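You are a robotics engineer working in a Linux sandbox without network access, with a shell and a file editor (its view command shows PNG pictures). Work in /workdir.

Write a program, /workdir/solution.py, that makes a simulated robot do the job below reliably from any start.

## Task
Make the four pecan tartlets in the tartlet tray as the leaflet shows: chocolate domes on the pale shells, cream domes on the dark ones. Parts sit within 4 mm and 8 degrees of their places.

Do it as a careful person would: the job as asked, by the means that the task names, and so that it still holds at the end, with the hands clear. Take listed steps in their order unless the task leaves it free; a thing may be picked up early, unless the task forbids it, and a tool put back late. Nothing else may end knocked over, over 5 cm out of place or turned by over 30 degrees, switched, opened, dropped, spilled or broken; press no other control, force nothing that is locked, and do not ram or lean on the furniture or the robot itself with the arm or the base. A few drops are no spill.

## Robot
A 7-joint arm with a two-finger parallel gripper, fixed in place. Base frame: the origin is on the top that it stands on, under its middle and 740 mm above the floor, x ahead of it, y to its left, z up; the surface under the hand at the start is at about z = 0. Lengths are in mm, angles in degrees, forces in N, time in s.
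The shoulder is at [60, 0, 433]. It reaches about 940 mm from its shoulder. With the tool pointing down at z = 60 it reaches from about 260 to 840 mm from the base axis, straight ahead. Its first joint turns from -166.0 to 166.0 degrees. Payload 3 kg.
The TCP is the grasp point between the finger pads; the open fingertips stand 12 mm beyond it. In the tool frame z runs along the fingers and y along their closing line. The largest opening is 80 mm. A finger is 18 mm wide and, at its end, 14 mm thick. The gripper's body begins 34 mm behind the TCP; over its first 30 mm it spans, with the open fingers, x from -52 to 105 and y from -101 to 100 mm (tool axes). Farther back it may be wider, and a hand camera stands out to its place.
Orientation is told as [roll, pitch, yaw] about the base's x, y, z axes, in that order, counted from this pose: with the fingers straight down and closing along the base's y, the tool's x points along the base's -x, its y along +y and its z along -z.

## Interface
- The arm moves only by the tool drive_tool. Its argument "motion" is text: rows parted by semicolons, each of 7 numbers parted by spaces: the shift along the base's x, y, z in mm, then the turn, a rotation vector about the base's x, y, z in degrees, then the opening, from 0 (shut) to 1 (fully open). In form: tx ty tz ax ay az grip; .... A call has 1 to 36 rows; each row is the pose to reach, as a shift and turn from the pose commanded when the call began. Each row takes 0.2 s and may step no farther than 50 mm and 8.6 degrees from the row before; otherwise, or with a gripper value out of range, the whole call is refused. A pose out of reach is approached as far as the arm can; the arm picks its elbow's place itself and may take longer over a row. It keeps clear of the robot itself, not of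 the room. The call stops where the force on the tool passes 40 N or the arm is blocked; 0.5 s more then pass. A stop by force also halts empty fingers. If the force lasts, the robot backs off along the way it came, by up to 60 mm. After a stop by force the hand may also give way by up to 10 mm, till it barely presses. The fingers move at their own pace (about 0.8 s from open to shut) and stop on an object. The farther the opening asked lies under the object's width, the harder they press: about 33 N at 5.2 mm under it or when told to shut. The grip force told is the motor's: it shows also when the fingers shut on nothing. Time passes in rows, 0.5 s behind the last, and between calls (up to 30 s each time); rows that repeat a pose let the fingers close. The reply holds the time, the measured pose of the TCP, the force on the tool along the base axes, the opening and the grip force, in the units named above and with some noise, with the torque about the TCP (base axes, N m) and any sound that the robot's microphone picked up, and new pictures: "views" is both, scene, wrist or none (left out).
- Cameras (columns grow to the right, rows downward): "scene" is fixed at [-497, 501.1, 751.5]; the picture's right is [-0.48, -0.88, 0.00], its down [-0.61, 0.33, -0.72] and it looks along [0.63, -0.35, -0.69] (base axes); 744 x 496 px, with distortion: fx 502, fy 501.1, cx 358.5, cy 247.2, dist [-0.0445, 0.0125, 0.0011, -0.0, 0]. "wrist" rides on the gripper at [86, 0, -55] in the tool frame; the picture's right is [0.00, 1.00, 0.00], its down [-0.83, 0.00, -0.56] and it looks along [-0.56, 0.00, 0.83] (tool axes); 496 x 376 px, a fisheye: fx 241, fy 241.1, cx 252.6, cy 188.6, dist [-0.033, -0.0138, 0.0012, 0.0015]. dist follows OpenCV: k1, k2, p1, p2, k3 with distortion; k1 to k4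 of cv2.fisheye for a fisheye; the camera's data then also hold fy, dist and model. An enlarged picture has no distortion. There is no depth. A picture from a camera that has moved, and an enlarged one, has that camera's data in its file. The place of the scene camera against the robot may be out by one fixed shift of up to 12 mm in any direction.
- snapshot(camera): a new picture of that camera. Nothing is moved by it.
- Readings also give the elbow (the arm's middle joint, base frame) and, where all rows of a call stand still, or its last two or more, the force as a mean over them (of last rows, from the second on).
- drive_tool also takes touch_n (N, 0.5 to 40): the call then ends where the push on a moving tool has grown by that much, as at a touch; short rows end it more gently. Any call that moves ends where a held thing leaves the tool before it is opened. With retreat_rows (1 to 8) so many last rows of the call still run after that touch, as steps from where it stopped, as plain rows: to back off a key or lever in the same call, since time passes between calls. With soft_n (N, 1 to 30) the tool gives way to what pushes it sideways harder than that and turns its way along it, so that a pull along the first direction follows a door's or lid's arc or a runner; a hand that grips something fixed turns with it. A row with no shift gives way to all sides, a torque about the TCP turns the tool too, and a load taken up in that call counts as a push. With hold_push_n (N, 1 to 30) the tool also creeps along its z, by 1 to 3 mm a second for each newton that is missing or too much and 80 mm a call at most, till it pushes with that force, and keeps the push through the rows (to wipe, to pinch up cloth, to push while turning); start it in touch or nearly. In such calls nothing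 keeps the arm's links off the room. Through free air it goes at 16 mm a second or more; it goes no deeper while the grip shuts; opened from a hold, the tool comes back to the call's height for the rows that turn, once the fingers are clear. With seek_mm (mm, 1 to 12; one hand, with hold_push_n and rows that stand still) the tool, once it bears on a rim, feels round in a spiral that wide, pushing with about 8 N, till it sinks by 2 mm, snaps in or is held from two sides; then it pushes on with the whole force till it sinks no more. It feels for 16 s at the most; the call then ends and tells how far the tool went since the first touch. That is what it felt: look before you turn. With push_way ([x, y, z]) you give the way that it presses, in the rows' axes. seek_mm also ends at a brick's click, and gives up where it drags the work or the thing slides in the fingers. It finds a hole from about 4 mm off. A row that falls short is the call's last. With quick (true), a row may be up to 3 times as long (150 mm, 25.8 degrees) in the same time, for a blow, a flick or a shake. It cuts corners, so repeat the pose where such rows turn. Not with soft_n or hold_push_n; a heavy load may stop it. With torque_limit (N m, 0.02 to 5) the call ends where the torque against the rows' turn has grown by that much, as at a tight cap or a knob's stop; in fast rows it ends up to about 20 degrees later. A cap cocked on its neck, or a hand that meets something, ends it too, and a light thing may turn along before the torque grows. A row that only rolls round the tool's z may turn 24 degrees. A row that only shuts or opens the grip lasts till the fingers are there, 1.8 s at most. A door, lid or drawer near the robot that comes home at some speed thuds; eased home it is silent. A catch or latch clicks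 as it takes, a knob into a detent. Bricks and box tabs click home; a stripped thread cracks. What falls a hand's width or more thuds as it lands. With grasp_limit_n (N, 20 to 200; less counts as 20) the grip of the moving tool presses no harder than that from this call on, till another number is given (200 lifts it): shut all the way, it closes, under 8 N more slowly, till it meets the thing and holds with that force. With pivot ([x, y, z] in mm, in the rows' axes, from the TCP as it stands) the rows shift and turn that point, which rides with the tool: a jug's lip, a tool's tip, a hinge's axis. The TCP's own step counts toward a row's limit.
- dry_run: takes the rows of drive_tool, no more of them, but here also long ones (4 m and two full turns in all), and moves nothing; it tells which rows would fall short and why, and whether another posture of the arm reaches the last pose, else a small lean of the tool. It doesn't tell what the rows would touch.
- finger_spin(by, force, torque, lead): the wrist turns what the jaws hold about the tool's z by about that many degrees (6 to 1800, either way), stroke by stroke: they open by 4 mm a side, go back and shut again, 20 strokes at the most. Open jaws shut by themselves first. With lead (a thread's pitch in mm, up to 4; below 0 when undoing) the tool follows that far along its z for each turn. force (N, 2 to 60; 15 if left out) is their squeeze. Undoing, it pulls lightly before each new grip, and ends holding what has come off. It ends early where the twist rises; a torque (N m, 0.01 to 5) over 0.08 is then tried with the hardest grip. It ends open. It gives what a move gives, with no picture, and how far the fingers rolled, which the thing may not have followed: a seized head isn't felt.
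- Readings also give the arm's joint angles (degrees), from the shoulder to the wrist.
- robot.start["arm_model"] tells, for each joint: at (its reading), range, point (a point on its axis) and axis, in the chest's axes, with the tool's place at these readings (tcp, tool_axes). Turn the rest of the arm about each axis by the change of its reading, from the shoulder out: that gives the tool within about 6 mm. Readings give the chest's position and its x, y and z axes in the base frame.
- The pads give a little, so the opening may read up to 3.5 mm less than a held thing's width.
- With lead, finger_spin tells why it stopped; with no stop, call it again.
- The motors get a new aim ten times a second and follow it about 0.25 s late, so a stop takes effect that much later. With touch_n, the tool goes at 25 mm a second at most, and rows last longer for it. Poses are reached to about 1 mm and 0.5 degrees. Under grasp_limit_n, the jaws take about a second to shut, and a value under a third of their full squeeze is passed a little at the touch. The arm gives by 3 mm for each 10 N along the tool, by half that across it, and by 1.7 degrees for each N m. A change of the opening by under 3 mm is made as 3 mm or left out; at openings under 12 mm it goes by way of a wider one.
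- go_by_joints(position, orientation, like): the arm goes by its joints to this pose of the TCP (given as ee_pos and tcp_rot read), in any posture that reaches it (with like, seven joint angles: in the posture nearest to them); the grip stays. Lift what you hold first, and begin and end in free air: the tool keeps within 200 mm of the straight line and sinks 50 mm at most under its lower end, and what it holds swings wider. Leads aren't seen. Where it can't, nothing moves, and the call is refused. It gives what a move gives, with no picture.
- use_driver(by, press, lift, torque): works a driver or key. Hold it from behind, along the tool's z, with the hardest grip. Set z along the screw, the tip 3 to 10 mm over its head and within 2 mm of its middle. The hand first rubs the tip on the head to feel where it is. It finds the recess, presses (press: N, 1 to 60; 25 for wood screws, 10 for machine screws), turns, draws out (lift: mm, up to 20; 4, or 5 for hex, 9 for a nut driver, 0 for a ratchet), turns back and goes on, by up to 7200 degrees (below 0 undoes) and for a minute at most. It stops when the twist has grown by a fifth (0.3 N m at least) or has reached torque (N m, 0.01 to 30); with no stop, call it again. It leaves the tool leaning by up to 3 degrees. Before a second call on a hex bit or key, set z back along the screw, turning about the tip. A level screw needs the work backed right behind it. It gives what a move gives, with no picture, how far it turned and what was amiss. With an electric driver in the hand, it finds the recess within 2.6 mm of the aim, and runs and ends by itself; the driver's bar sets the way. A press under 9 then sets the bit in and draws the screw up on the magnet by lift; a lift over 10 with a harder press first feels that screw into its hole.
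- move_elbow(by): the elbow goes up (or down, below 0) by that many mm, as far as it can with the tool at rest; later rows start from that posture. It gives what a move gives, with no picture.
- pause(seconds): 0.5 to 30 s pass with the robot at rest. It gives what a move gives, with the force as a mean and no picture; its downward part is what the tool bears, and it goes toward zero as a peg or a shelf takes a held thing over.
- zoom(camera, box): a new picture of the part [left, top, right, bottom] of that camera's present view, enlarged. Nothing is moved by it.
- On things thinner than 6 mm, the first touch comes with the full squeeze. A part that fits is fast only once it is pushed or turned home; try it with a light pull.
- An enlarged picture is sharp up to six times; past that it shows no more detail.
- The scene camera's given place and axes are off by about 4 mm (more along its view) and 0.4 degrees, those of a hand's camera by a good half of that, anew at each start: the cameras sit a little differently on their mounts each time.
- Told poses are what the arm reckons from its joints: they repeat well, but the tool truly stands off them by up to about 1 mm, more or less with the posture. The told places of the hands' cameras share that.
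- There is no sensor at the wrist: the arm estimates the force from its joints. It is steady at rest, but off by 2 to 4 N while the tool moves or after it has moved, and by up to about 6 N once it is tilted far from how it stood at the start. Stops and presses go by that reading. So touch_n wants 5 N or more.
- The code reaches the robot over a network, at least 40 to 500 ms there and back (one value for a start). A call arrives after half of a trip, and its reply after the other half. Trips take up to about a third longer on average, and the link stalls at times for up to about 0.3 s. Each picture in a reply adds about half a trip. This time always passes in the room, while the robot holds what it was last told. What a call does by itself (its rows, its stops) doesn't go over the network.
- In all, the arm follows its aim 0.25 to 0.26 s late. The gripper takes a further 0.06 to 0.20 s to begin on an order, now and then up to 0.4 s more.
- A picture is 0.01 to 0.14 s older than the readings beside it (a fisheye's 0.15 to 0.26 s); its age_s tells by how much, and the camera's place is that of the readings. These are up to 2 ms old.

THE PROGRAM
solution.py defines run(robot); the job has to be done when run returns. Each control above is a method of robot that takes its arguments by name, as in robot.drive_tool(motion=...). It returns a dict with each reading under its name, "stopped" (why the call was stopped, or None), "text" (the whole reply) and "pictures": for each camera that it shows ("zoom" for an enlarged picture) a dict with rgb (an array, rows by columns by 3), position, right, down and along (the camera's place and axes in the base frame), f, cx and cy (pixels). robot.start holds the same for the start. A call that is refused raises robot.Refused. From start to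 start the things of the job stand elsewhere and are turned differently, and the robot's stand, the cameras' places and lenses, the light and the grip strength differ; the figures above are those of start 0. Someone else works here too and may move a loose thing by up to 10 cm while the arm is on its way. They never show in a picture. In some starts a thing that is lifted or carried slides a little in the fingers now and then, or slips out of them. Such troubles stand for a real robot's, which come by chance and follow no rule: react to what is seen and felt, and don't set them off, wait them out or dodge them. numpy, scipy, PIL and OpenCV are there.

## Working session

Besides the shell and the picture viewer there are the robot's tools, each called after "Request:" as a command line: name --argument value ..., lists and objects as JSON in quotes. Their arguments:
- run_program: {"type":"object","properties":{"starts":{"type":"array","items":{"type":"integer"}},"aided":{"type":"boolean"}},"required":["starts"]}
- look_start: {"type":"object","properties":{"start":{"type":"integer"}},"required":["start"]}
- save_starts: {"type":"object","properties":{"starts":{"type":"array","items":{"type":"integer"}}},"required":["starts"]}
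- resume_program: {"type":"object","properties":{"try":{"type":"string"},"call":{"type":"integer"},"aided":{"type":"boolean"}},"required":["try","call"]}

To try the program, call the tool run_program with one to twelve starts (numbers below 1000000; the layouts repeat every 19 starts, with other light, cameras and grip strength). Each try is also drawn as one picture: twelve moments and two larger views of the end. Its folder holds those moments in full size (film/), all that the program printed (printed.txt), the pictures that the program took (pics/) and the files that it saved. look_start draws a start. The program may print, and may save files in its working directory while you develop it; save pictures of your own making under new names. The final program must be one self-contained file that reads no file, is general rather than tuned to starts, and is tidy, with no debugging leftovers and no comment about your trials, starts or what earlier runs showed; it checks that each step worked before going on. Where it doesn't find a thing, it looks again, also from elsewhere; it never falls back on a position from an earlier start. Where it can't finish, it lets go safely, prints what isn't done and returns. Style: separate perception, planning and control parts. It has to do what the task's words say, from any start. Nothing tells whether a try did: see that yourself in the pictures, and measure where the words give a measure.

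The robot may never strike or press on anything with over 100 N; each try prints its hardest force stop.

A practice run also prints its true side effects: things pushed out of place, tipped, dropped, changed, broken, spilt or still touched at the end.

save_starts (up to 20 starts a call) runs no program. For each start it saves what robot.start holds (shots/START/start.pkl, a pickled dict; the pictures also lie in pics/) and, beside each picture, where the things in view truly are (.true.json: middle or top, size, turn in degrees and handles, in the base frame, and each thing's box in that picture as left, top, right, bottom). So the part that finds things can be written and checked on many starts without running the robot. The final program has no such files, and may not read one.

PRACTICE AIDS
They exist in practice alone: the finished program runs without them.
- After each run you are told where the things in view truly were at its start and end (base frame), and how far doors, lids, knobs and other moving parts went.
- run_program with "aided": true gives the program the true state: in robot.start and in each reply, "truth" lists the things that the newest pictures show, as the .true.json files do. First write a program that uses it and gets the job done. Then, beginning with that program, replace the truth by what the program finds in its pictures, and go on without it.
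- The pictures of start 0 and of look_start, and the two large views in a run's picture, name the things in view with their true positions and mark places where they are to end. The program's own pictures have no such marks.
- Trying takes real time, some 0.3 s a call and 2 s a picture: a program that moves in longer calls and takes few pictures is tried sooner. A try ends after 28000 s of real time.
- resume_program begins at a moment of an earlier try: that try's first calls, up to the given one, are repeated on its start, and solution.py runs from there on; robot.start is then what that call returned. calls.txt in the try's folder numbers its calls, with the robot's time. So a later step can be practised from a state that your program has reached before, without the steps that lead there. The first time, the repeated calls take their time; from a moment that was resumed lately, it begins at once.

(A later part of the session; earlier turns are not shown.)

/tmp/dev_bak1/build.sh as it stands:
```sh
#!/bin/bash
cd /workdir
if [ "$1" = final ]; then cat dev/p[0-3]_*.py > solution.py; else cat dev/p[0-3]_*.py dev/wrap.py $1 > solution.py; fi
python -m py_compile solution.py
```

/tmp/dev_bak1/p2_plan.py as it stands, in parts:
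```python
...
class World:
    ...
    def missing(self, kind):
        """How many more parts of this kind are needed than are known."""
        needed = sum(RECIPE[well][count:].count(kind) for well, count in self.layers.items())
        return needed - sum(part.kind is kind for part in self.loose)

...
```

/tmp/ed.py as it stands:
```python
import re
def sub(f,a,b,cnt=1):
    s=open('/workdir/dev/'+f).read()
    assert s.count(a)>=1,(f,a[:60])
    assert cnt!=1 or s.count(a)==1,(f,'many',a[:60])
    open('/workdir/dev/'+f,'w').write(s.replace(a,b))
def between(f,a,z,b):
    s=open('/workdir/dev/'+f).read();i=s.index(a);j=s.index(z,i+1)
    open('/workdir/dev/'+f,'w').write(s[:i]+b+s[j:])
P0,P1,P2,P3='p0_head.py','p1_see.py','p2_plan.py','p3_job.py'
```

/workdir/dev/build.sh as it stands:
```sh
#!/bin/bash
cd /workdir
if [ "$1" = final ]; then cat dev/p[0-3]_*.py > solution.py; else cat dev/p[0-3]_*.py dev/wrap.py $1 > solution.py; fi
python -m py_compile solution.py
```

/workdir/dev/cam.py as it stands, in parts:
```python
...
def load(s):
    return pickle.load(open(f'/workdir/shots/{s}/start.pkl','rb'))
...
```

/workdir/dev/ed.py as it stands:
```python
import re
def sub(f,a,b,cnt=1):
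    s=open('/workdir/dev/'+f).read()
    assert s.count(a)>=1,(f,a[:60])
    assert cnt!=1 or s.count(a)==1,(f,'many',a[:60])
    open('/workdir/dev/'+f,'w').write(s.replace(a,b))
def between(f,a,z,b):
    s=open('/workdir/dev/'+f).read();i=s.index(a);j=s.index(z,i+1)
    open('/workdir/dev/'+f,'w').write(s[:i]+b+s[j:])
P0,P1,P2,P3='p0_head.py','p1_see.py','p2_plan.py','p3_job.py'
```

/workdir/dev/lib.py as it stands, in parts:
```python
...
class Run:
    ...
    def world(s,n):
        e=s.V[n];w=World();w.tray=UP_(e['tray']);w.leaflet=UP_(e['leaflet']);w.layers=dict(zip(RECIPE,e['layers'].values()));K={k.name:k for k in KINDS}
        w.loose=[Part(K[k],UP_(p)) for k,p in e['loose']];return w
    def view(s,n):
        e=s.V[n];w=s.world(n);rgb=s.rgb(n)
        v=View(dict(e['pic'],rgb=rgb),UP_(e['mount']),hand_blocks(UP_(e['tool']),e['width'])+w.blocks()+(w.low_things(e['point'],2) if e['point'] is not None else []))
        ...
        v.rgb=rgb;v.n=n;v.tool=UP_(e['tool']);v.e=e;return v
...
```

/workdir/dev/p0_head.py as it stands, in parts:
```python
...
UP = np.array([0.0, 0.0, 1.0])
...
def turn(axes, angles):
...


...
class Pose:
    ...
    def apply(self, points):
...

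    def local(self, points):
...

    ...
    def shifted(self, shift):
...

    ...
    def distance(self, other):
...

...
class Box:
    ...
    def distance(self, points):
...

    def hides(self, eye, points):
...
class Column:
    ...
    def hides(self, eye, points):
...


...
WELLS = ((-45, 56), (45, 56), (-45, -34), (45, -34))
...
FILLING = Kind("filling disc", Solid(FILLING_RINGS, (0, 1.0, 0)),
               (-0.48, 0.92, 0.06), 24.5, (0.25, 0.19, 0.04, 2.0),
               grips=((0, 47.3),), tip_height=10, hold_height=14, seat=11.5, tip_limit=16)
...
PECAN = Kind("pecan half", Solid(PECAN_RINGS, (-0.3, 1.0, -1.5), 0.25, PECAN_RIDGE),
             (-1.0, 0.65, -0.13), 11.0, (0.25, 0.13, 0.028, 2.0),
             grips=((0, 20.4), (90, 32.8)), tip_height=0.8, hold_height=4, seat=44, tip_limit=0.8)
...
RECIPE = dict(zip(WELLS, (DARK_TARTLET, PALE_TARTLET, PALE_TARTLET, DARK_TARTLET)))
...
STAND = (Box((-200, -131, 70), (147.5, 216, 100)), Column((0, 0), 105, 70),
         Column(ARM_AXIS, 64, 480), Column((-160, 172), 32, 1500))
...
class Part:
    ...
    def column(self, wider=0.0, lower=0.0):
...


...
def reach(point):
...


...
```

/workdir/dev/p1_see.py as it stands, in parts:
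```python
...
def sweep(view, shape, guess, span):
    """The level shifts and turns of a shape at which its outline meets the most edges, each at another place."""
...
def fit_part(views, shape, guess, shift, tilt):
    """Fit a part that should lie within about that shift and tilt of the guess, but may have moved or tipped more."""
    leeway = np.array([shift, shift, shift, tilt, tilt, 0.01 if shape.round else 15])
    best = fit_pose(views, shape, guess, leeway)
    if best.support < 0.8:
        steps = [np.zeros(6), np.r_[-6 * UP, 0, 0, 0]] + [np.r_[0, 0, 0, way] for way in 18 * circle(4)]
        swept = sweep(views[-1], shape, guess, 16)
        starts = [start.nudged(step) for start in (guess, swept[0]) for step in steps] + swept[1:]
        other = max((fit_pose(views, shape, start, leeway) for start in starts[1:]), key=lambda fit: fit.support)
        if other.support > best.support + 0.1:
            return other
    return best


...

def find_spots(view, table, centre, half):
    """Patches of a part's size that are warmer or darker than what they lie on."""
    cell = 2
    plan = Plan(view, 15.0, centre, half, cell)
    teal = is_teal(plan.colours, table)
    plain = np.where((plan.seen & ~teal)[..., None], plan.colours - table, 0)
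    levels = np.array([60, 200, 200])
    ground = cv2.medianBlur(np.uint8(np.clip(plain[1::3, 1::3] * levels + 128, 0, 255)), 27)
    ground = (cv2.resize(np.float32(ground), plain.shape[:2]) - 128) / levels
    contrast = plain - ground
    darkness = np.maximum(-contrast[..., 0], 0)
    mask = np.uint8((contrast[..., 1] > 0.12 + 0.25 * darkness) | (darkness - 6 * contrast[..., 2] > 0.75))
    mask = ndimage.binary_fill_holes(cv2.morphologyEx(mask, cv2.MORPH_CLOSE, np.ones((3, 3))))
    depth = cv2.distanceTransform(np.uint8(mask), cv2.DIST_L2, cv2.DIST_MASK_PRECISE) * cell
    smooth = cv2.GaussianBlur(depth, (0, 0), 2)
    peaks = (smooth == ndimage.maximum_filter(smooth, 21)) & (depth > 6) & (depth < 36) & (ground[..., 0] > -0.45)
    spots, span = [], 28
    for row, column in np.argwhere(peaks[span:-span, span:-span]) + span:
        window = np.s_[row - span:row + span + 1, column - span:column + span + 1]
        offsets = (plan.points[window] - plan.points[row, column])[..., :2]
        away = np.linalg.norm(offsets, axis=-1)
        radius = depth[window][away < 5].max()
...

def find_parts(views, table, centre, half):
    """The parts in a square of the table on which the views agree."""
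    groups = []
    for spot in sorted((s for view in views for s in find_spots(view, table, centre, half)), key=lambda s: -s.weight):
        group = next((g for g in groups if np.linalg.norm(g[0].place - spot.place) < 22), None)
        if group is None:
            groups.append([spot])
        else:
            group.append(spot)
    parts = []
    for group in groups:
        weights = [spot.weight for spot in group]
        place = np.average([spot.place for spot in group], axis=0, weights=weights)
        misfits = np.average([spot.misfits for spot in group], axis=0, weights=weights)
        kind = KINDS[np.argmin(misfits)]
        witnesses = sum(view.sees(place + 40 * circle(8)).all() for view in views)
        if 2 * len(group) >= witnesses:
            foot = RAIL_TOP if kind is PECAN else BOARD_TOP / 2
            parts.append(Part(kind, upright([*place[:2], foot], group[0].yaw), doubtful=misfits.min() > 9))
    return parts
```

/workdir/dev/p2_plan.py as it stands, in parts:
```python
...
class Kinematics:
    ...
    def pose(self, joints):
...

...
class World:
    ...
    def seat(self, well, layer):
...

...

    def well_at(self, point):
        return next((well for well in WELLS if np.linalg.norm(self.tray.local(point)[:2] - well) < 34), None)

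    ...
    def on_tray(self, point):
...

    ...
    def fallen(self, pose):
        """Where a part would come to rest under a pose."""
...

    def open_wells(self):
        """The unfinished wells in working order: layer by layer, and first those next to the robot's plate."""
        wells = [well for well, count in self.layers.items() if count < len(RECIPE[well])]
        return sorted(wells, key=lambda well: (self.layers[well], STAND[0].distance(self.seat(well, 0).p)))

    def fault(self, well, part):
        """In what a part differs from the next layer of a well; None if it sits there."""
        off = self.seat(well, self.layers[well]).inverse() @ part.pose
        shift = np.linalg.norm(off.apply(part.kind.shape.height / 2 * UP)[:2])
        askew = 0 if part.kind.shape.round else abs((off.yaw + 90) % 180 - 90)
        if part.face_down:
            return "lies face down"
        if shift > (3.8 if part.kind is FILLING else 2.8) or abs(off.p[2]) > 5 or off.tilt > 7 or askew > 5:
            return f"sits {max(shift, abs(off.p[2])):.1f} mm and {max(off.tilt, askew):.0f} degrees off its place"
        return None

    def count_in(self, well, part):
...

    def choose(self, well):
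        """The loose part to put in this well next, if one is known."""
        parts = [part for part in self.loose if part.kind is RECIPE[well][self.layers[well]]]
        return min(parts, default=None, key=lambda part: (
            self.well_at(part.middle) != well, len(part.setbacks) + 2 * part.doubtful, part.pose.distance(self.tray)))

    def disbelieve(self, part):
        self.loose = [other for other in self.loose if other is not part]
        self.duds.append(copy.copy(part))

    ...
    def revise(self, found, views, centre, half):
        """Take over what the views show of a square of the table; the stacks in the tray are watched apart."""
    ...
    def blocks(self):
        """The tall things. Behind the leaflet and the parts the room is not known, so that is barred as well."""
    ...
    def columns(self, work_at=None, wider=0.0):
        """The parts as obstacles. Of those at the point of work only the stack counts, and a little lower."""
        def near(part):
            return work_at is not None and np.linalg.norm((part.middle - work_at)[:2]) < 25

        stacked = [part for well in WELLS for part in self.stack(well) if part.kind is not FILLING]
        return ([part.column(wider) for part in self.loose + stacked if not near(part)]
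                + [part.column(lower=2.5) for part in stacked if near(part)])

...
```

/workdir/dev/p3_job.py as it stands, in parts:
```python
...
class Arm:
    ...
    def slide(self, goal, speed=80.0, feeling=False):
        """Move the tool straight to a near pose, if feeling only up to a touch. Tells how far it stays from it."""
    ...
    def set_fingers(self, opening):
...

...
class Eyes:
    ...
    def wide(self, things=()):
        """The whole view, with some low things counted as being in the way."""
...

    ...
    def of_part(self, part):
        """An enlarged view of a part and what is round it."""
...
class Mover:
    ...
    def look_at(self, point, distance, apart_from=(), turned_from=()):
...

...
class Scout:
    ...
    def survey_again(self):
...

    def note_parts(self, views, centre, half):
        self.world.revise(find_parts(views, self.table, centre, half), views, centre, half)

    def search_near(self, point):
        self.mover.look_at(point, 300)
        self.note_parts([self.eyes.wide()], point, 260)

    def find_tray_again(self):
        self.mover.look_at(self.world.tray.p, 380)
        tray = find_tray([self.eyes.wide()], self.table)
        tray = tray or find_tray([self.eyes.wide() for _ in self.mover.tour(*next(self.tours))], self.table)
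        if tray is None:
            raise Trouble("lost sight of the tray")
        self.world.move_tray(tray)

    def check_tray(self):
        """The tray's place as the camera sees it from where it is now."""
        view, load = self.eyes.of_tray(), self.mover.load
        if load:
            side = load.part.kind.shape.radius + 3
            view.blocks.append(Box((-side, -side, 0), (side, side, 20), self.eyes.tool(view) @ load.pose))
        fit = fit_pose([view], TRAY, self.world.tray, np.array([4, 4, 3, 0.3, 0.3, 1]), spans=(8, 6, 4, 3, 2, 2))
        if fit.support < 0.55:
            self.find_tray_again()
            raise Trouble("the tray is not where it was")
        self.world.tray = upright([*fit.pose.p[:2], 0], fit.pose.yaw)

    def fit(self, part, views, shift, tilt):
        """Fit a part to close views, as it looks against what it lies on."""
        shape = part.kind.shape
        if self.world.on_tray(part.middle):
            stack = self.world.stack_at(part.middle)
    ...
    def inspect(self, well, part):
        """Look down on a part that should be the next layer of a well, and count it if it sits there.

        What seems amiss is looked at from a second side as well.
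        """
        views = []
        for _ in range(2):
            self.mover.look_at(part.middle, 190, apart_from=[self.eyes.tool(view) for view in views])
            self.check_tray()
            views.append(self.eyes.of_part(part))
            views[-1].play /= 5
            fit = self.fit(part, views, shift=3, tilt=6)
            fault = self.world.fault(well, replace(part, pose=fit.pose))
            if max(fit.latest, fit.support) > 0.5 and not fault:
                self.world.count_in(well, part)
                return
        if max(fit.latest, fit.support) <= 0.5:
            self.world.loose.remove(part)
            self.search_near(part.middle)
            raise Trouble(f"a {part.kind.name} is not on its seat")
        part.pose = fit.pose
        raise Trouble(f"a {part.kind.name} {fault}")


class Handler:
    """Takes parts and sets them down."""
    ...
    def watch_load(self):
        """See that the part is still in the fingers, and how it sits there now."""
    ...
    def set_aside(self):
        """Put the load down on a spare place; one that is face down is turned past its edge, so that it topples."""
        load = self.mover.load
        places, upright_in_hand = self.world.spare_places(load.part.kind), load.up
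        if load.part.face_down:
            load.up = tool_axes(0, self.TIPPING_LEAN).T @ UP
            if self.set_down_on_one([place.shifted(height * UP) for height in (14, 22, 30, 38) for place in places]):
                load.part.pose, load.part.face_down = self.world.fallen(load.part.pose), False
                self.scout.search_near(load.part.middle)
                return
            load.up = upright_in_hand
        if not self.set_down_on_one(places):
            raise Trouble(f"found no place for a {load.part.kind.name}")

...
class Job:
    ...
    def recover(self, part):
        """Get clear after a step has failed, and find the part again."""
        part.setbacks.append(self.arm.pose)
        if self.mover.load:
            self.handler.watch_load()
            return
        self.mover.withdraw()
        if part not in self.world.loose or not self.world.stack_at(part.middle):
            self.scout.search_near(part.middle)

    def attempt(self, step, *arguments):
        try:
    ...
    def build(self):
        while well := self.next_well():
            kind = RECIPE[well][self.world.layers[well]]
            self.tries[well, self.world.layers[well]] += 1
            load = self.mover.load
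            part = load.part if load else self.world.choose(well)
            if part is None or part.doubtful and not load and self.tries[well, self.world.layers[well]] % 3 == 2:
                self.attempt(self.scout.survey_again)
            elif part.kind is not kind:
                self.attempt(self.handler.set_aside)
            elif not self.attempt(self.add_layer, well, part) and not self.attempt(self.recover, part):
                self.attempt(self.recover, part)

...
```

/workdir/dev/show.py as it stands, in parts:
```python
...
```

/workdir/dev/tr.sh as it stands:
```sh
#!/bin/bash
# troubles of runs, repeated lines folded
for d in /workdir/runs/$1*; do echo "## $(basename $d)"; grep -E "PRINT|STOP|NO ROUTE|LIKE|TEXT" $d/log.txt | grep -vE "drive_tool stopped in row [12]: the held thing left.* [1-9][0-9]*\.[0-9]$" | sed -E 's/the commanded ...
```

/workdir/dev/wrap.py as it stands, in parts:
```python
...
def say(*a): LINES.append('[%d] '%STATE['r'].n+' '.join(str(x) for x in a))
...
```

View /tmp/a.png

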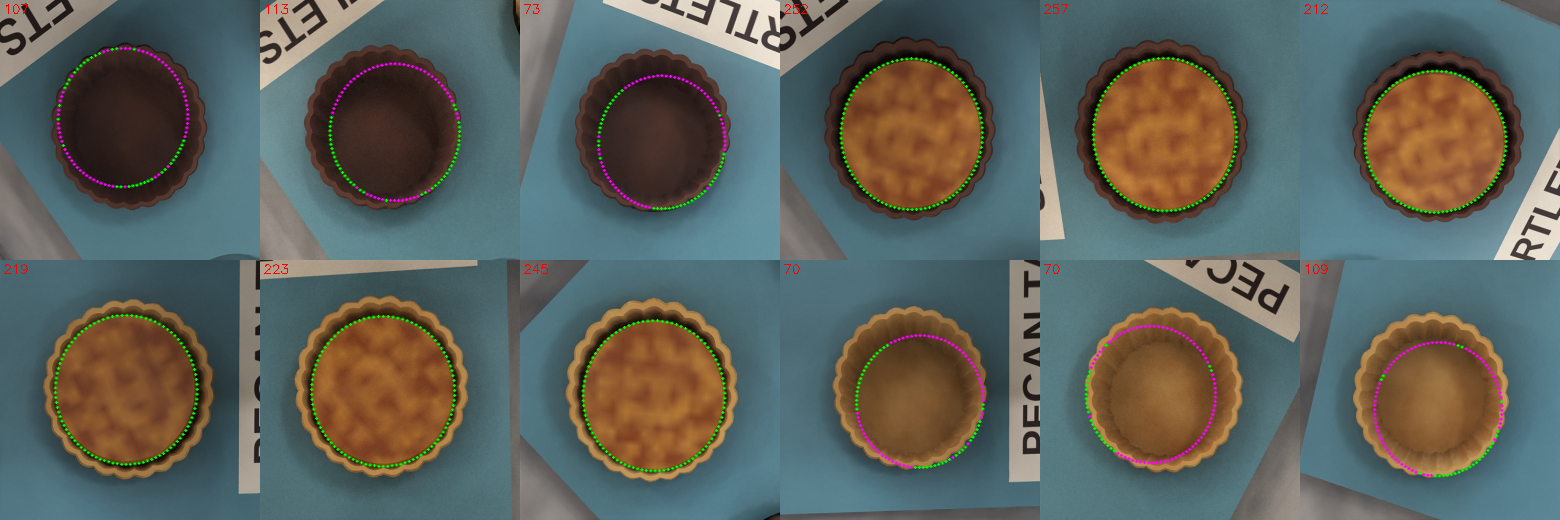

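```bash
cd /workdir/dev; python - <<'E'
from ed import *
sub(P1,"swept = sweep(views[-1], shape, guess, 16)","swept = sweep(views[-1], shape, guess, 10 + 2 * shift)")
sub(P1,'''def find_spots(view, table, centre, half):
    """Patches of a part's size that are warmer or darker than what they lie on."""''','''def find_spots(view, table, centre, half, known=()):
    """Patches of a part's size that are warmer or darker than what they lie on, apart from some known blocks."""''')
sub(P1,'''    mask = np.uint8((contrast[..., 1] > 0.12 + 0.25 * darkness) | (darkness - 6 * contrast[..., 2] > 0.75))
    mask = ndimage.binary_fill_holes(cv2.morphologyEx(mask, cv2.MORPH_CLOSE, np.ones((3, 3))))
''','''    mask = (contrast[..., 1] > 0.12 + 0.25 * darkness) | (darkness - 6 * contrast[..., 2] > 0.75)
    mask = ndimage.binary_fill_holes(cv2.morphologyEx(np.uint8(mask), cv2.MORPH_CLOSE, np.ones((3, 3))))
    for block in known:
        mask[mask] = ~block.hides(view.camera.p, plan.points[mask])
''')
sub(P1,'''def find_parts(views, table, centre, half):''','''def find_parts(views, table, centre, half, known=()):''')
sub(P1,'''    for spot in sorted((s for view in views for s in find_spots(view, table, centre, half)), key=lambda s: -s.weight):''','''    spots = [spot for view in views for spot in find_spots(view, table, centre, half, known)]
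    for spot in sorted(spots, key=lambda spot: -spot.weight):''')
between(P2,'''    def open_wells(self):''','''    def fault(''','''    def next_kind(self, well):
        return RECIPE[well][self.layers[well]]

    def open_wells(self):
        """The unfinished wells in working order, layer by layer.

        First come those whose part has got into them or onto the tray, then those next to the robot's plate.
        """
        def rank(well):
            places = [part.middle for part in self.loose if part.kind is self.next_kind(well)]
            return (self.layers[well], well not in map(self.well_at, places), not any(map(self.on_tray, places)),
                    STAND[0].distance(self.seat(well, 0).p))

        return sorted((well for well, count in self.layers.items() if count < len(RECIPE[well])), key=rank)

    def lacks(self, kind):
        """Whether fewer loose parts of a kind are known than the tartlets still need."""
        needed = sum(RECIPE[well][count:].count(kind) for well, count in self.layers.items())
        return sum(part.kind is kind and not part.doubtful for part in self.loose) < needed

''')
between(P2,'''        parts = [part for part in self.loose if part.kind is RECIPE''','''    def disbelieve''','''        def rank(part):
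            return (self.well_at(part.middle) != well, 2 * part.doubtful - 3 * self.on_tray(part.middle) + len(part.setbacks),
                    part.pose.distance(self.tray))

        return min((part for part in self.loose if part.kind is self.next_kind(well)), key=rank, default=None)

''')
sub(P2,'''    def well_at(self, point):''','''    def stacked(self):
        return [part for well in WELLS for part in self.stack(well)]

    def well_at(self, point):''')
sub(P2,"stacked = [part for well in WELLS for part in self.stack(well) if part.kind is not FILLING]","stacked = [part for part in self.stacked() if part.kind is not FILLING]")
between(P3,'''    def note_parts(self''','''    def find_tray_again''','''    def note_parts(self, views, centre, half):
        stacks = [part.column(wider=1.5) for part in self.world.stacked()]
        self.world.revise(find_parts(views, self.table, centre, half, stacks), views, centre, half)

    def search_near(self, point):
        self.mover.look_at(point, 300)
        self.note_parts([self.eyes.wide()], point, 260)

    def search_stack(self, well, kind):
        """Look for a part that may have fallen on a tartlet."""
        stack, part = self.world.stack(well), Part(kind, self.world.fallen(self.world.seat(well, 0)))
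        self.mover.look_at(part.middle, 190)
        self.check_tray()
        fit = self.fit(part, [self.eyes.of_part(replace(part, kind=stack[0].kind))], shift=9, tilt=10)
        if fit.support > 0.75 and all(fit.pose.distance(layer.pose) > 7 for layer in stack
                                      if layer.kind.shape.height == kind.shape.height):
            part.pose = fit.pose
            self.world.loose.append(part)

    def search(self, kind, point):
        """Look near a point, then in the tray, then all over the table, till no part of a kind is missing."""
        self.search_near(point)
        if self.world.lacks(kind):
            self.search_near(self.world.tray.p)
        for well in sorted(WELLS, key=lambda well: np.linalg.norm(self.world.seat(well, 0).p - point)):
            if self.world.lacks(kind) and self.world.layers[well]:
                self.search_stack(well, kind)
        if self.world.lacks(kind):
            self.survey_again()

''')
sub(P3,'''            if max(fit.latest, fit.support) > 0.5 and not fault:
                self.world.count_in(well, part)
                return
        if max(fit.latest, fit.support) <= 0.5:
            self.world.loose.remove(part)
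            self.search_near(part.middle)
            raise''','''            found = max(fit.latest, fit.support) > 0.6
            if found and not fault:
                self.world.count_in(well, part)
                return
        if not found:
            self.world.loose.remove(part)
            raise''')
sub(P3,'''            self.scout.search_near(part.middle)

    def attempt''','''            self.scout.search(part.kind, part.middle)

    def attempt''')
between(P3,'''            kind = RECIPE[well][self.world.layers[well]]
            self.tries''','''            elif part.kind is not kind''','''            kind, load = self.world.next_kind(well), self.mover.load
            self.tries[well, self.world.layers[well]] += 1
            part = load.part if load else self.world.choose(well)
            if part is None:
                self.attempt(self.scout.search, kind, self.world.tray.p)
''')
sub(P3,"self.scout.search_near(load.part.middle)","self.scout.search(load.part.kind, load.part.middle)")
E
sed -n '/^class Job/,$p' p3_job.py
```

```text
class Job:
    """Works through the leaflet, and goes over a step again where it did not work out."""

    TRIES_PER_LAYER = 12

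    def __init__(self, robot):
        self.arm, self.world = Arm(robot), World()
        self.eyes = Eyes(robot, self.arm, self.world)
        self.mover = Mover(self.arm, self.world, Kinematics(robot.start))
        self.scout = Scout(self.mover, self.eyes, self.world)
        self.handler = Handler(self.mover, self.scout)
        self.tries = dict.fromkeys(itertools.product(WELLS, range(len(DARK_TARTLET))), 0)

    def next_well(self):
        wells = [well for well in self.world.open_wells() if self.tries[well, self.world.layers[well]] < self.TRIES_PER_LAYER]
        return wells[0] if wells else None

    def bring(self, well, part):
        """Bring a part onto the next seat of a well, by way of a spare place if one hold cannot do that."""
        layer = self.world.layers[well]
        if not self.mover.load:
            self.make_reachable(well, part.kind)
            self.handler.pick(part, [self.world.seat(well, layer), *self.world.spare_places(part.kind)])
        if part.face_down or not self.handler.carry(self.world.seat(well, layer)):
            self.handler.set_aside()
            return False
        self.scout.check_tray()
        self.handler.set_down(self.world.seat(well, layer))
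        return True

    def make_reachable(self, well, kind):
        seat = self.world.seat(well, self.world.layers[well])
        if not self.mover.planner.can_seat(self.arm.joints, seat, kind, self.world.obstacles(work_at=seat.p)):
            if self.world.tray_home is not None and np.linalg.norm(self.world.tray_home - self.world.tray.p) > 15:
                self.handler.draw_tray_back()
            raise OutOfReach(f"the seat of a {kind.name} is out of reach")

    def add_layer(self, well, part):
        """A part that sits in its well a little amiss and cannot be taken again is left as it is."""
        in_well = not self.mover.load and self.world.well_at(part.middle) == well
        try:
            if in_well and not self.world.fault(well, part) or self.bring(well, part):
                self.scout.inspect(well, part)
        except OutOfReach:
            if not in_well or part.face_down or part.pose.distance(self.world.seat(well, self.world.layers[well])) > 8:
                raise
            print(f"not put right: a {part.kind.name} {self.world.fault(well, part)}")
            self.world.count_in(well, part)

    def recover(self, part):
        """Get clear after a step has failed, and find the part again."""
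        part.setbacks.append(self.arm.pose)
        if self.mover.load:
            self.handler.watch_load()
            return
        self.mover.withdraw()
        if part not in self.world.loose or not self.world.stack_at(part.middle):
            self.scout.search(part.kind, part.middle)

    def attempt(self, step, *arguments):
        try:
            step(*arguments)
        except (Trouble, self.arm.robot.Refused) as trouble:
            print(trouble)
            return False
        return True

    def build(self):
        while well := self.next_well():
            kind, load = self.world.next_kind(well), self.mover.load
            self.tries[well, self.world.layers[well]] += 1
            part = load.part if load else self.world.choose(well)
            if part is None:
                self.attempt(self.scout.search, kind, self.world.tray.p)
            elif part.kind is not kind:
                self.attempt(self.handler.set_aside)
            elif not self.attempt(self.add_layer, well, part) and not self.attempt(self.recover, part):
                self.attempt(self.recover, part)

    def audit(self):
        """Look once more at the top of each tartlet; what is amiss counts as loose again."""
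        for well in WELLS:
            if self.world.layers[well]:
                part = self.world.stack(well)[-1]
                self.world.layers[well] -= 1
                self.world.loose.append(part)
                self.attempt(self.scout.inspect, well, part)

    def leave(self):
        """Let go of everything and take the hand clear."""
        if self.mover.load and not self.attempt(self.handler.set_aside) and self.mover.load:
            self.arm.slide(self.arm.pose.shifted(-CARRY_LEVEL * UP), speed=15, feeling=True)
            self.mover.load = None
        self.mover.withdraw()
        if self.world.tray:
            self.mover.look_at(self.world.tray.p, 380)

    def work(self):
        if self.attempt(self.scout.first_survey):
            any(self.attempt(self.scout.calibrate) for _ in range(3))
            for _ in range(3):
                self.build()
                self.audit()
                if not self.next_well():
                    break
        self.attempt(self.leave)
        for well, count in self.world.layers.items():
            if count < len(RECIPE[well]):
                print(f"not done at the well {well}:", ", ".join(kind.name for kind in RECIPE[well][count:]))


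def run(robot):
    Job(robot).work()
```

```bash
cd /workdir/dev; cat > x_chaos.py <<'E'

# practice only: let parts fall over the tray to exercise the recovery
_carry0=Handler.carry;_CH={}
def _carry(self,target):
    ok=_carry0(self,target);W,A=self.world,self.arm
    rng=_CH.setdefault('rng',np.random.default_rng(int(abs(STATE['r'].start['ee_pos'][0])*10)))
    k=self.mover.load.part.kind;p={PECAN:.45,FILLING:.25}.get(k,.3)
    if ok and W.on_tray(target.p) and rng.random()<p and _CH.get(k.seat,0)<2:
        _CH[k.seat]=_CH.get(k.seat,0)+1;mode=rng.choice(['tray','stack','own']);way=turn('z',rng.uniform(0,360))[:,0]
        others=[W.seat(w,0).p for w in WELLS if W.well_at(target.p)!=w and reach(W.seat(w,0).p)>260]
        if mode=='stack' and others: shift=(others[rng.integers(len(others))]-target.p)*[1,1,0]+way*rng.uniform(0,12)
        elif mode=='own': shift=way*rng.uniform(6,22)
        else: shift=(W.tray.apply([0,11,0])-target.p)*[1,1,0]*rng.uniform(.5,1)+way*rng.uniform(0,15)
        if reach(target.p+shift)<min(reach(target.p),250): return ok
        if k is PECAN: A.slide(A.pose.shifted(4*UP))
        A.slide(A.pose.shifted(shift));o=A.opening;A.set_fingers(o+8);A.set_fingers(o);A.slide(A.pose.shifted(12*UP))
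        say('PRINT CHAOS',mode,k.name,W.tray.local(target.p+shift)[:2])
        self.watch_load()
    return ok
_carry.__name__='carry';Handler.carry=_carry
E
cd ..; dev/build.sh dev/x_chaos.py
```

```text
(no output)
```

Request:
run_program --starts '[10,13,4,6]' --aided true

```text
start 10: the program ran to its end; ended at 919 s after 739 calls; force stops 0; side effects: none; picture: runs/032_start10/film.png
truly, at the start (base frame, mm): tartlet tray middle [441.0, -290.0, 8.0], turned 0.0 degrees; plain tartlet shell middle [696.0, -25.0, 10.0], turned -49.0 degrees; pecan filling disc middle [614.0, -405.0, 8.0], turned -11.0 degrees; chocolate dome middle [448.0, -117.0, 9.0], turned 1.0 degrees; pecan half middle [250.0, -188.0, 19.0], turned -175.0 degrees; cocoa tartlet shell middle [777.0, -415.0, 10.0], turned 77.0 degrees; pecan filling disc middle [690.0, -226.0, 14.0], turned -140.0 degrees; bourbon cream dome middle [296.0, -336.0, 13.0], turned -167.0 degrees; pecan half middle [175.0, -188.0, 19.0], turned 177.0 degrees; cocoa tartlet shell middle [796.0, -296.0, 16.0], turned 126.0 degrees; pecan filling disc middle [593.0, -299.0, 14.0], turned 72.0 degrees; bourbon cream dome middle [160.0, -396.0, 9.0], turned 153.0 degrees; pecan half middle [100.0, -189.0, 19.0], turned -175.0 degrees; plain tartlet shell middle [597.0, -72.0, 10.0], turned 48.0 degrees; pecan filling disc middle [625.0, -508.0, 8.0], turned -132.0 degrees; chocolate dome middle [44.0, -420.0, 9.0], turned 32.0 degrees
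truly, at the end (base frame, mm): tartlet tray middle [441.0, -290.0, 8.0], turned 0.0 degrees; plain tartlet shell middle [396.0, -323.0, 17.0], turned -100.0 degrees; pecan filling disc middle [489.0, -324.0, 19.0], turned -91.0 degrees; chocolate dome middle [397.0, -324.0, 35.0], turned -30.0 degrees; pecan half middle [397.0, -234.0, 49.0], turned 180.0 degrees; cocoa tartlet shell middle [488.0, -324.0, 17.0], turned 157.0 degrees; pecan filling disc middle [487.0, -234.0, 19.0], turned 177.0 degrees; bourbon cream dome middle [397.0, -233.0, 35.0], turned -121.0 degrees; pecan half middle [395.0, -323.0, 49.0], turned 180.0 degrees; cocoa tartlet shell middle [397.0, -234.0, 17.0], turned -23.0 degrees; pecan filling disc middle [397.0, -234.0, 19.0], turned 45.0 degrees; bourbon cream dome middle [486.0, -324.0, 35.0], turned -113.0 degrees; pecan half middle [487.0, -234.0, 49.0], turned 179.0 degrees; plain tartlet shell middle [487.0, -234.0, 17.0], turned -35.0 degrees; pecan filling disc middle [397.0, -324.0, 19.0], turned -119.0 degrees; chocolate dome middle [486.0, -233.0, 35.0], turned -11.0 degrees
TRUE 1.0 1.0 1.0 2.0 | 1.0 1.0 1.0 3.0 | 1.4 1.0 1.0 0.0 | 1.0y0 1.0y1 1.4y0 -
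calls 739 real 416 cpu 58 layers [4, 4, 4, 4] troubles 14

start 13: the program ran to its end; ended at 1417 s after 929 calls; force stops 0; side effects: none; picture: runs/032_start13/film.png
truly, at the start (base frame, mm): tartlet tray middle [347.0, -21.0, 8.0], turned -140.0 degrees; plain tartlet shell middle [588.0, 358.0, 15.0], turned -35.0 degrees; pecan filling disc middle [718.0, 371.0, 8.0], turned -28.0 degrees; chocolate dome middle [126.0, -397.0, 12.0], turned -48.0 degrees; pecan half middle [182.0, -122.0, 19.0], turned -131.0 degrees; cocoa tartlet shell middle [534.0, 239.0, 16.0], turned -118.0 degrees; pecan filling disc middle [481.0, 69.0, 14.0], turned -81.0 degrees; bourbon cream dome middle [284.0, -165.0, 15.0], turned 90.0 degrees; pecan half middle [129.0, -175.0, 19.0], turned -139.0 degrees; cocoa tartlet shell middle [412.0, 164.0, 16.0], turned 37.0 degrees; pecan filling disc middle [588.0, 29.0, 8.0], turned 165.0 degrees; bourbon cream dome middle [290.0, -277.0, 9.0], turned 99.0 degrees; plain tartlet shell middle [708.0, 99.0, 10.0], turned 47.0 degrees; pecan filling disc middle [658.0, 237.0, 14.0], turned 133.0 degrees; chocolate dome middle [36.0, -466.0, 9.0], turned -155.0 degrees; leaflet middle [508.0, -265.0, 133.0], turned -134.0 degrees
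truly, at the end (base frame, mm): tartlet tray middle [347.0, -21.0, 8.0], turned -140.0 degrees; plain tartlet shell middle [360.0, 34.0, 17.0], turned 11.0 degrees; pecan filling disc middle [417.0, -34.0, 19.0], turned -50.0 degrees; chocolate dome middle [343.0, -45.0, 24.0], turned 51.0 degrees; pecan half middle [416.0, -35.0, 49.0], turned -140.0 degrees; cocoa tartlet shell middle [417.0, -34.0, 17.0], turned -177.0 degrees; pecan filling disc middle [291.0, -23.0, 19.0], turned 47.0 degrees; bourbon cream dome middle [291.0, -24.0, 35.0], turned 104.0 degrees; pecan half middle [290.0, -23.0, 49.0], turned -140.0 degrees; cocoa tartlet shell middle [289.0, -24.0, 17.0], turned -65.0 degrees; pecan filling disc middle [346.0, -94.0, 19.0], turned 169.0 degrees; bourbon cream dome middle [418.0, -35.0, 35.0], turned -143.0 degrees; pecan half middle [393.0, -71.0, 20.0], turned -170.0 degrees; plain tartlet shell middle [348.0, -94.0, 17.0], turned -54.0 degrees; pecan filling disc middle [359.0, 34.0, 19.0], turned -123.0 degrees; chocolate dome middle [359.0, 35.0, 35.0], turned 104.0 degrees
TRUE 1.1 1.3 0.4 1.7 | 1.1 2.8 0.6 0.9 | 0.5 18.6 1.2 0.3 | 1.5y0 19.1t2y1 19.0t3y1 1.1y0
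calls 929 real 655 cpu 149 layers [4, 2, 4, 4] troubles 35

start 4: the program ran to its end; ended at 1134 s after 862 calls; force stops 0; side effects: none; picture: runs/032_start4/film.png
truly, at the start (base frame, mm): tartlet tray middle [367.0, -36.0, 8.0], turned 45.0 degrees; plain tartlet shell middle [734.0, 104.0, 10.0], turned 41.0 degrees; pecan filling disc middle [330.0, 282.0, 8.0], turned -178.0 degrees; chocolate dome middle [208.0, -413.0, 9.0], turned 143.0 degrees; pecan half middle [192.0, -107.0, 19.0], turned -132.0 degrees; cocoa tartlet shell middle [589.0, 16.0, 10.0], turned -117.0 degrees; pecan filling disc middle [642.0, 344.0, 14.0], turned -96.0 degrees; bourbon cream dome middle [169.0, -333.0, 14.0], turned 130.0 degrees; pecan half middle [139.0, -159.0, 19.0], turned -140.0 degrees; cocoa tartlet shell middle [237.0, 91.0, 10.0], turned 142.0 degrees; pecan filling disc middle [456.0, 277.0, 8.0], turned -46.0 degrees; bourbon cream dome middle [10.0, -393.0, 9.0], turned 157.0 degrees; pecan half middle [85.0, -211.0, 19.0], turned -132.0 degrees; plain tartlet shell middle [733.0, 281.0, 14.0], turned 137.0 degrees; pecan filling disc middle [595.0, 243.0, 14.0], turned -12.0 degrees; chocolate dome middle [242.0, -270.0, 13.0], turned 33.0 degrees
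truly, at the end (base frame, mm): tartlet tray middle [367.0, -36.0, 8.0], turned 45.0 degrees; plain tartlet shell middle [358.0, -91.0, 17.0], turned 126.0 degrees; pecan filling disc middle [296.0, -27.0, 19.0], turned 153.0 degrees; chocolate dome middle [359.0, 36.0, 35.0], turned -126.0 degrees; pecan half middle [358.0, -93.0, 49.0], turned -135.0 degrees; cocoa tartlet shell middle [424.0, -28.0, 17.0], turned -108.0 degrees; pecan filling disc middle [422.0, -28.0, 19.0], turned -127.0 degrees; bourbon cream dome middle [295.0, -28.0, 35.0], turned 25.0 degrees; pecan half middle [296.0, -27.0, 49.0], turned -136.0 degrees; cocoa tartlet shell middle [295.0, -28.0, 17.0], turned 111.0 degrees; pecan filling disc middle [359.0, -91.0, 19.0], turned -56.0 degrees; bourbon cream dome middle [424.0, -28.0, 35.0], turned -94.0 degrees; pecan half middle [360.0, 36.0, 49.0], turned 45.0 degrees; plain tartlet shell middle [361.0, 35.0, 17.0], turned -23.0 degrees; pecan filling disc middle [360.0, 35.0, 19.0], turned 8.0 degrees; chocolate dome middle [357.0, -91.0, 35.0], turned 146.0 degrees
TRUE 0.6 1.8 1.5 1.2 | 1.3 0.9 0.9 0.9 | 0.6 0.6 2.4 1.2 | 1.3y1 1.0y0 1.7y0 -
calls 862 real 495 cpu 77 layers [4, 4, 4, 4] troubles 15

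start 6: the program ran to its end; ended at 996 s after 712 calls; force stops 0; side effects: none; picture: runs/032_start6/film.png
truly, at the start (base frame, mm): tartlet tray middle [272.0, 222.0, 8.0], turned -89.0 degrees; plain tartlet shell middle [160.0, 606.0, 15.0], turned -132.0 degrees; pecan filling disc middle [282.0, 582.0, 14.0], turned 60.0 degrees; chocolate dome middle [335.0, -98.0, 13.0], turned -44.0 degrees; pecan half middle [189.0, 2.0, 19.0], turned -87.0 degrees; cocoa tartlet shell middle [218.0, 391.0, 16.0], turned -81.0 degrees; pecan filling disc middle [146.0, 500.0, 11.0], turned 91.0 degrees; bourbon cream dome middle [262.0, -191.0, 15.0], turned -88.0 degrees; pecan half middle [188.0, -73.0, 19.0], turned -95.0 degrees; cocoa tartlet shell middle [406.0, 629.0, 10.0], turned -104.0 degrees; pecan filling disc middle [347.0, 487.0, 14.0], turned -95.0 degrees; pecan half middle [187.0, -147.0, 19.0], turned -87.0 degrees; plain tartlet shell middle [101.0, 288.0, 10.0], turned -94.0 degrees; pecan filling disc middle [393.0, 721.0, 8.0], turned 41.0 degrees; chocolate dome middle [238.0, -267.0, 15.0], turned -180.0 degrees; pecan half middle [185.0, -222.0, 19.0], turned -95.0 degrees
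truly, at the end (base frame, mm): tartlet tray middle [272.0, 222.0, 8.0], turned -89.0 degrees; plain tartlet shell middle [237.0, 267.0, 17.0], turned -85.0 degrees; pecan filling disc middle [327.0, 269.0, 19.0], turned 92.0 degrees; chocolate dome middle [237.0, 267.0, 35.0], turned 128.0 degrees; pecan half middle [238.0, 176.0, 49.0], turned -89.0 degrees; cocoa tartlet shell middle [238.0, 176.0, 17.0], turned 13.0 degrees; pecan filling disc middle [236.0, 267.0, 19.0], turned 127.0 degrees; bourbon cream dome middle [327.0, 269.0, 35.0], turned -5.0 degrees; pecan half middle [236.0, 267.0, 49.0], turned -88.0 degrees; cocoa tartlet shell middle [326.0, 269.0, 17.0], turned 124.0 degrees; pecan filling disc middle [238.0, 177.0, 19.0], turned -109.0 degrees; bourbon cream dome middle [238.0, 177.0, 35.0], turned -132.0 degrees; pecan half middle [326.0, 267.0, 49.0], turned 92.0 degrees; plain tartlet shell middle [328.0, 178.0, 17.0], turned -105.0 degrees; pecan filling disc middle [329.0, 179.0, 19.0], turned 164.0 degrees; chocolate dome middle [329.0, 178.0, 35.0], turned -157.0 degrees
TRUE 1.6 0.8 0.6 0.9 | 1.0 1.0 1.4 1.0 | 1.0 0.2 0.6 1.0 | 1.5y1 19.0y0 1.4y1 0.9y0
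calls 712 real 427 cpu 58 layers [4, 4, 4, 4] troubles 9
```

```bash
cd /workdir; dev/tr.sh 032 100 24
```

```text
## 032_start10
[99] PRINT CHAOS stack pale shell [35.5 59.2]
[100] PRINT a pale shell slipped out of the fingers
[237] PRINT CHAOS stack filling disc [ 50. -34.]
[238] PRINT a filling disc slipped out of the fingers
[244] PRINT not put right: a filling disc sits 3.8 mm and 0 degrees off its place
[283] PRINT a filling disc is not where it was seen
[371] PRINT CHAOS own chocolate dome [-28.  -35.9]
[372] PRINT a chocolate dome slipped out of the fingers
[398] PRINT CHAOS tray chocolate dome [-7.1 10.9]
[399] PRINT a chocolate dome slipped out of the fingers
[568] PRINT CHAOS tray pecan half [-6.4  7.9]
[569] PRINT a pecan half slipped out of the fingers
[673] PRINT CHAOS tray pecan half [-0.7  7.5]
[688] PRINT a pecan half is not on its seat
## 032_start13
[146] PRINT a dark shell is not where it was seen
[306] PRINT CHAOS own filling disc [-40.2  74.2]
[307] PRINT a filling disc slipped out of the fingers
[403] PRINT CHAOS own chocolate dome [43.7 74.5]
[404] PRINT a chocolate dome slipped out of the fingers
[533] PRINT CHAOS stack pecan half [-37.   58.6]
[534] PRINT a pecan half slipped out of the fingers
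[632] PRINT CHAOS own pecan half [28.1 55.1]
[633] PRINT a pecan half slipped out of the fingers
[640] LIKE [  52.   45.  -27.  162.   46.  -11. -103.] [54.4, 44.5, -32.5, 163.9, 28.0, -10.4, -88.1
[642] PRINT found no way to take a pecan half
[679] PRINT a pecan half is not on its seat
[686] PRINT found no way to take a pecan half (+5)
[721] PRINT a pecan half is not where it was seen
[728] PRINT found no way to take a pecan half (+3)
[798] PRINT a chocolate dome sits 5.4 mm and 1 degrees off its place
[833] PRINT CHAOS tray chocolate dome [11.6 20.6]
[834] PRINT a chocolate dome slipped out of the fingers
[843] PRINT found no way to take a chocolate dome (+8)
[929] PRINT not done at the well (45, 56): chocolate dome, pecan half
## 032_start4
[127] STOP drive_tool stopped in row 6: the held thing left the tool; [735.4, 283.3, 68.6] [-1.6, 0.
[129] PRINT a pale shell slipped out of the fingers
[172] PRINT CHAOS tray pale shell [-1.1 10.9]
[173] PRINT a pale shell slipped out of the fingers
[329] STOP go_by_joints the held thing left the tool; [524.9, 151.6, 61.5] [0.0, -0.4, 0.5] 2.0
[338] PRINT CHAOS tray filling disc [14.9 27.3]
[339] PRINT a filling disc slipped out of the fingers
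[352] LIKE [-37.  31.  23. 163.  -0.  -7.  76.] [-37.1, 31.4, 26.6, 162.7, 14.4, -6.3, 64.2]
[445] PRINT CHAOS tray cream dome [-5.6  8.8]
[446] PRINT a cream dome slipped out of the fingers
[513] PRINT CHAOS own chocolate dome [-64.5 -28.2]
[514] PRINT a chocolate dome slipped out of the fingers
[641] PRINT CHAOS own pecan half [-48.   48.1]
[642] PRINT a pecan half slipped out of the fingers
[647] PRINT found no way to take a pecan half
[678] PRINT CHAOS stack pecan half [-42.7 -35. ]
[679] PRINT a pecan half slipped out of the fingers
[805] PRINT a pecan half sits 3.3 mm and 2 degrees off its place
## 032_start6
[99] PRINT CHAOS stack pale shell [53.4 53.4]
[100] PRINT a pale shell slipped out of the fingers
[176] PRINT CHAOS own dark shell [-40.3  41.4]
[177] PRINT a dark shell slipped out of the fingers
[378] PRINT CHAOS stack cream dome [-47.6  48.3]
[379] PRINT a cream dome slipped out of the fingers
[510] PRINT CHAOS stack chocolate dome [-49.9  56.3]
[627] PRINT CHAOS stack pecan half [-52.3  54.8]
[628] PRINT a pecan half slipped out of the fingers
```

```bash
cd /workdir/dev; grep -vE "tray sup|seatings" ../runs/032_start13/log.txt | sed -n '/^\[633\]/,/^\[85[0-9]\]/p' | cut -c1-150 | awk '{k=$0; sub(/^\[[0-9]+\] /,"",k); k=substr(k,1,22); if(c[k]++<3) print}' | head -50;  S=320 python show.py 032_start13 641 675 679 685 721 727 794 798 838 842
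```

```text
[633] watch_load 1 sup 0.01/0.01 at [359.7 -80.1  78.9] tilt 1.1 d 0.1/0.1 F0.0
[633] PRINT a pecan half slipped out of the fingers
[638] locate 1 sup 0.52/0.52 at [348.7 -76.9  43. ] tilt 18.4 d 11.4/138.9 
[638] == grasps pecan half [349. -77.  43.] 223 [  52   44  -27  161   46  -10 -103] lean 12 w 32.8 cost 5.4
[640] LIKE [  52.   45.  -27.  162.   46.  -11. -103.] [54.4, 44.5, -32.5, 163.9, 28.0, -10.4, -88.1]
[642] locate 2 sup 0.82/0.93 at [343.  -79.6  33. ] tilt 0.1 d 11.8/25.8 
[642] == grasps pecan half [343. -80.  33.] 0
[642] == grasps pecan half [343. -80.  33.] 0
[642] PRINT found no way to take a pecan half
[647] locate 1 sup 0.66/0.66 at [340.6 -76.5  33.4] tilt 0.2 d 4.0/6.8 
[650] locate 2 sup 0.62/0.61 at [339.4 -75.9  29.9] tilt 0.4 d 3.8/5.0 
[652] locate 3 sup 0.74/0.77 at [332.  -99.7  24.5] tilt 17.9 d 25.6/88.5 
[658] GRIP True 31.6>39.9/35.7
[660] watch_load 1 sup 0.31/0.31 at [ 331.1 -100.6   44.2] tilt 17.4 d 0.8/0.6 F35.0
[664] watch_load 1 sup 0.23/0.23 at [349.1 -90.5  63.6] tilt 0.3 d 1.5/0.4 F35.5
[675] inspect 1 sup 0.46/0.46 at [355.2 -80.   43.7] tilt 17.9 d 14.1/105.4 off [-13.9  -5.9  -0.6] yaw -74.5 pecan half (45, 56) 
[679] inspect 2 sup 0.39/0.48 at [361.5 -84.7  43.1] tilt 17.9 d 15.3/96.7 off [-16.    3.4  -1.1] yaw -86.0 pecan half (45, 56) 
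[679] PRINT a pecan half is not on its seat
[686] locate 1 sup 0.79/0.79 at [393.4 -70.3  18.2] tilt 1.8 d 3.2/3.1 err [0.2 0.7 3.2] T 180 dyaw -0.5 
[686] PRINT found no way to take a pecan half
[693] locate 1 sup 0.80/0.80 at [393.3 -71.3  18.8] tilt 1.5 d 0.7/1.5 err [ 0.3 -0.4  3.8] T 180 dyaw -0.4 
[693] PRINT found no way to take a pecan half
[701] locate 1 sup 0.80/0.80 at [392.1 -70.4  19.1] tilt 0.8 d 0.4/0.8 err [-0.9  0.7  4.1] T 180 dyaw -0.3 
[709] locate 1 sup 0.97/0.97 at [369.7 -93.5  18.4] tilt 4.7 d 29.7/68.1 
[713] locate 1 sup 0.81/0.81 at [367.1 -92.   18.3] tilt 4.5 d 3.1/12.5 
[717] locate 1 sup 0.86/0.86 at [367.1 -93.5  12.1] tilt 4.6 d 6.3/2.9 
[721] locate 1 sup 0.00/0.00 at [367.1 -93.5  12.1] tilt 4.6 d 0.0/0.0 
[721] PRINT a pecan half is not where it was seen
[728] locate 1 sup 0.79/0.79 at [393.7 -70.7  18.1] tilt 2.0 d 3.1/2.2 err [0.6 0.2 3.1] T 180 dyaw -0.6 
[735] locate 1 sup 0.79/0.79 at [392.6 -70.3  18.7] tilt 1.5 d 0.6/1.5 err [-0.5  0.8  3.7] T 180 dyaw -0.5 
[743] locate 1 sup 0.80/0.80 at [392.7 -71.5  19. ] tilt 1.7 d 0.5/1.7 err [-0.2 -0.6  4. ] T 180 dyaw -0.5 
[758] locate 1 sup 1.00/1.00 at [  23.8 -280.6   15. ] tilt 0.1 d 1.1/1.6 err [0.9 0.4 1. ] T 0 dyaw -0.1 
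[761] locate 2 sup 1.00/1.00 at [  23.3 -280.2   14.8] tilt 0.1 d 1.1/0.1 err [0.3 0.8 0.8] T 0 dyaw -0.0 
[763] locate 3 sup 1.00/1.00 at [  23.1 -280.1   14.9] tilt 0.1 d 0.9/0.1 err [0.1 0.8 0.9] T 0 dyaw 0.0 
[769] GRIP True 19.2>19.6/2.0
[771] watch_load 1 sup 0.79/0.79 at [  23.7 -279.4   41.9] tilt 0.4 d 0.7/0.6 err [ 0.7  0.6 -0.1] T 3 dyaw -0.3 F2.3
[786] inspect 1 sup 0.99/0.99 at [358.9  35.9  45.6] tilt 1.0 d 2.3/1.4 off [-0.3 -0.9  1.6] yaw 0.7 pecan half (-45, -34) 
[790] inspect 1 sup 1.00/1.00 at [416.4 -33.7  44.7] tilt 2.4 d 1.0/2.4 err [0.2 1.4 0.7] T 0 dyaw 0.1 off [ 0.6 -0.9  0.7] yaw -0.1 pecan half (-45, 
[794] inspect 1 sup 0.96/0.96 at [344.7 -95.5  28.3] tilt 3.2 d 5.7/3.2 err [0.3 1.2 2.3] T 0  off [5.5 0.3 2.3]  chocolate dome (45, 56) 
[798] inspect 2 sup 0.91/0.86 at [344.4 -95.6  28.2] tilt 0.7 d 6.0/0.7 err [0.4 1.3 2.2] T 0  off [5.4 0.  2.2]  chocolate dome (45, 56) 
[798] PRINT a chocolate dome sits 5.4 mm and 1 degrees off its place
[802] inspect 1 sup 1.00/1.00 at [359.   35.9  45.5] tilt 2.2 d 2.0/2.3 off [-0.4 -0.8  1.5] yaw 0.6 pecan half (-45, -34) 
[806] inspect 1 sup 1.00/1.00 at [290.  -22.3  44.3] tilt 0.9 d 0.7/1.0 err [0.1 0.7 0.3] T 0 dyaw -0.2 off [-0.5 -0.7  0.3] yaw -0.4 pecan half (45, 
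[810] locate 1 sup 0.95/0.95 at [344.4 -95.7  29.9] tilt 0.7 d 1.7/0.3 err [0.5 1.2 3.9] T 0  
[810] == grasps chocolate dome [344. -96.  30.] 1276 [-19  27   0 153   0  21   0] lean 22 w 42 cost 2.0
[813] locate 2 sup 0.90/0.84 at [343.  -95.9  29.3] tilt 15.6 d 1.6/15.6 err [1.4 1.1 2.9] T 0  
[813] == grasps chocolate dome [343. -96.  29.] 978 [ -3  29 -10 149   0  28  -8] lean 12 w 42 cost 2.4
[816] locate 3 sup 0.93/0.98 at [343.2 -95.8  28.9] tilt 14.0 d 0.4/1.6 err [1.3 1.1 2.7] T 0  
[818] locate 4 sup 0.95/0.98 at [343.4 -95.8  28.7] tilt 13.4 d 0.3/0.7 err [1.5 1.1 2.5] T 0  
[824] GRIP True 41.4>41.4/1.7
```

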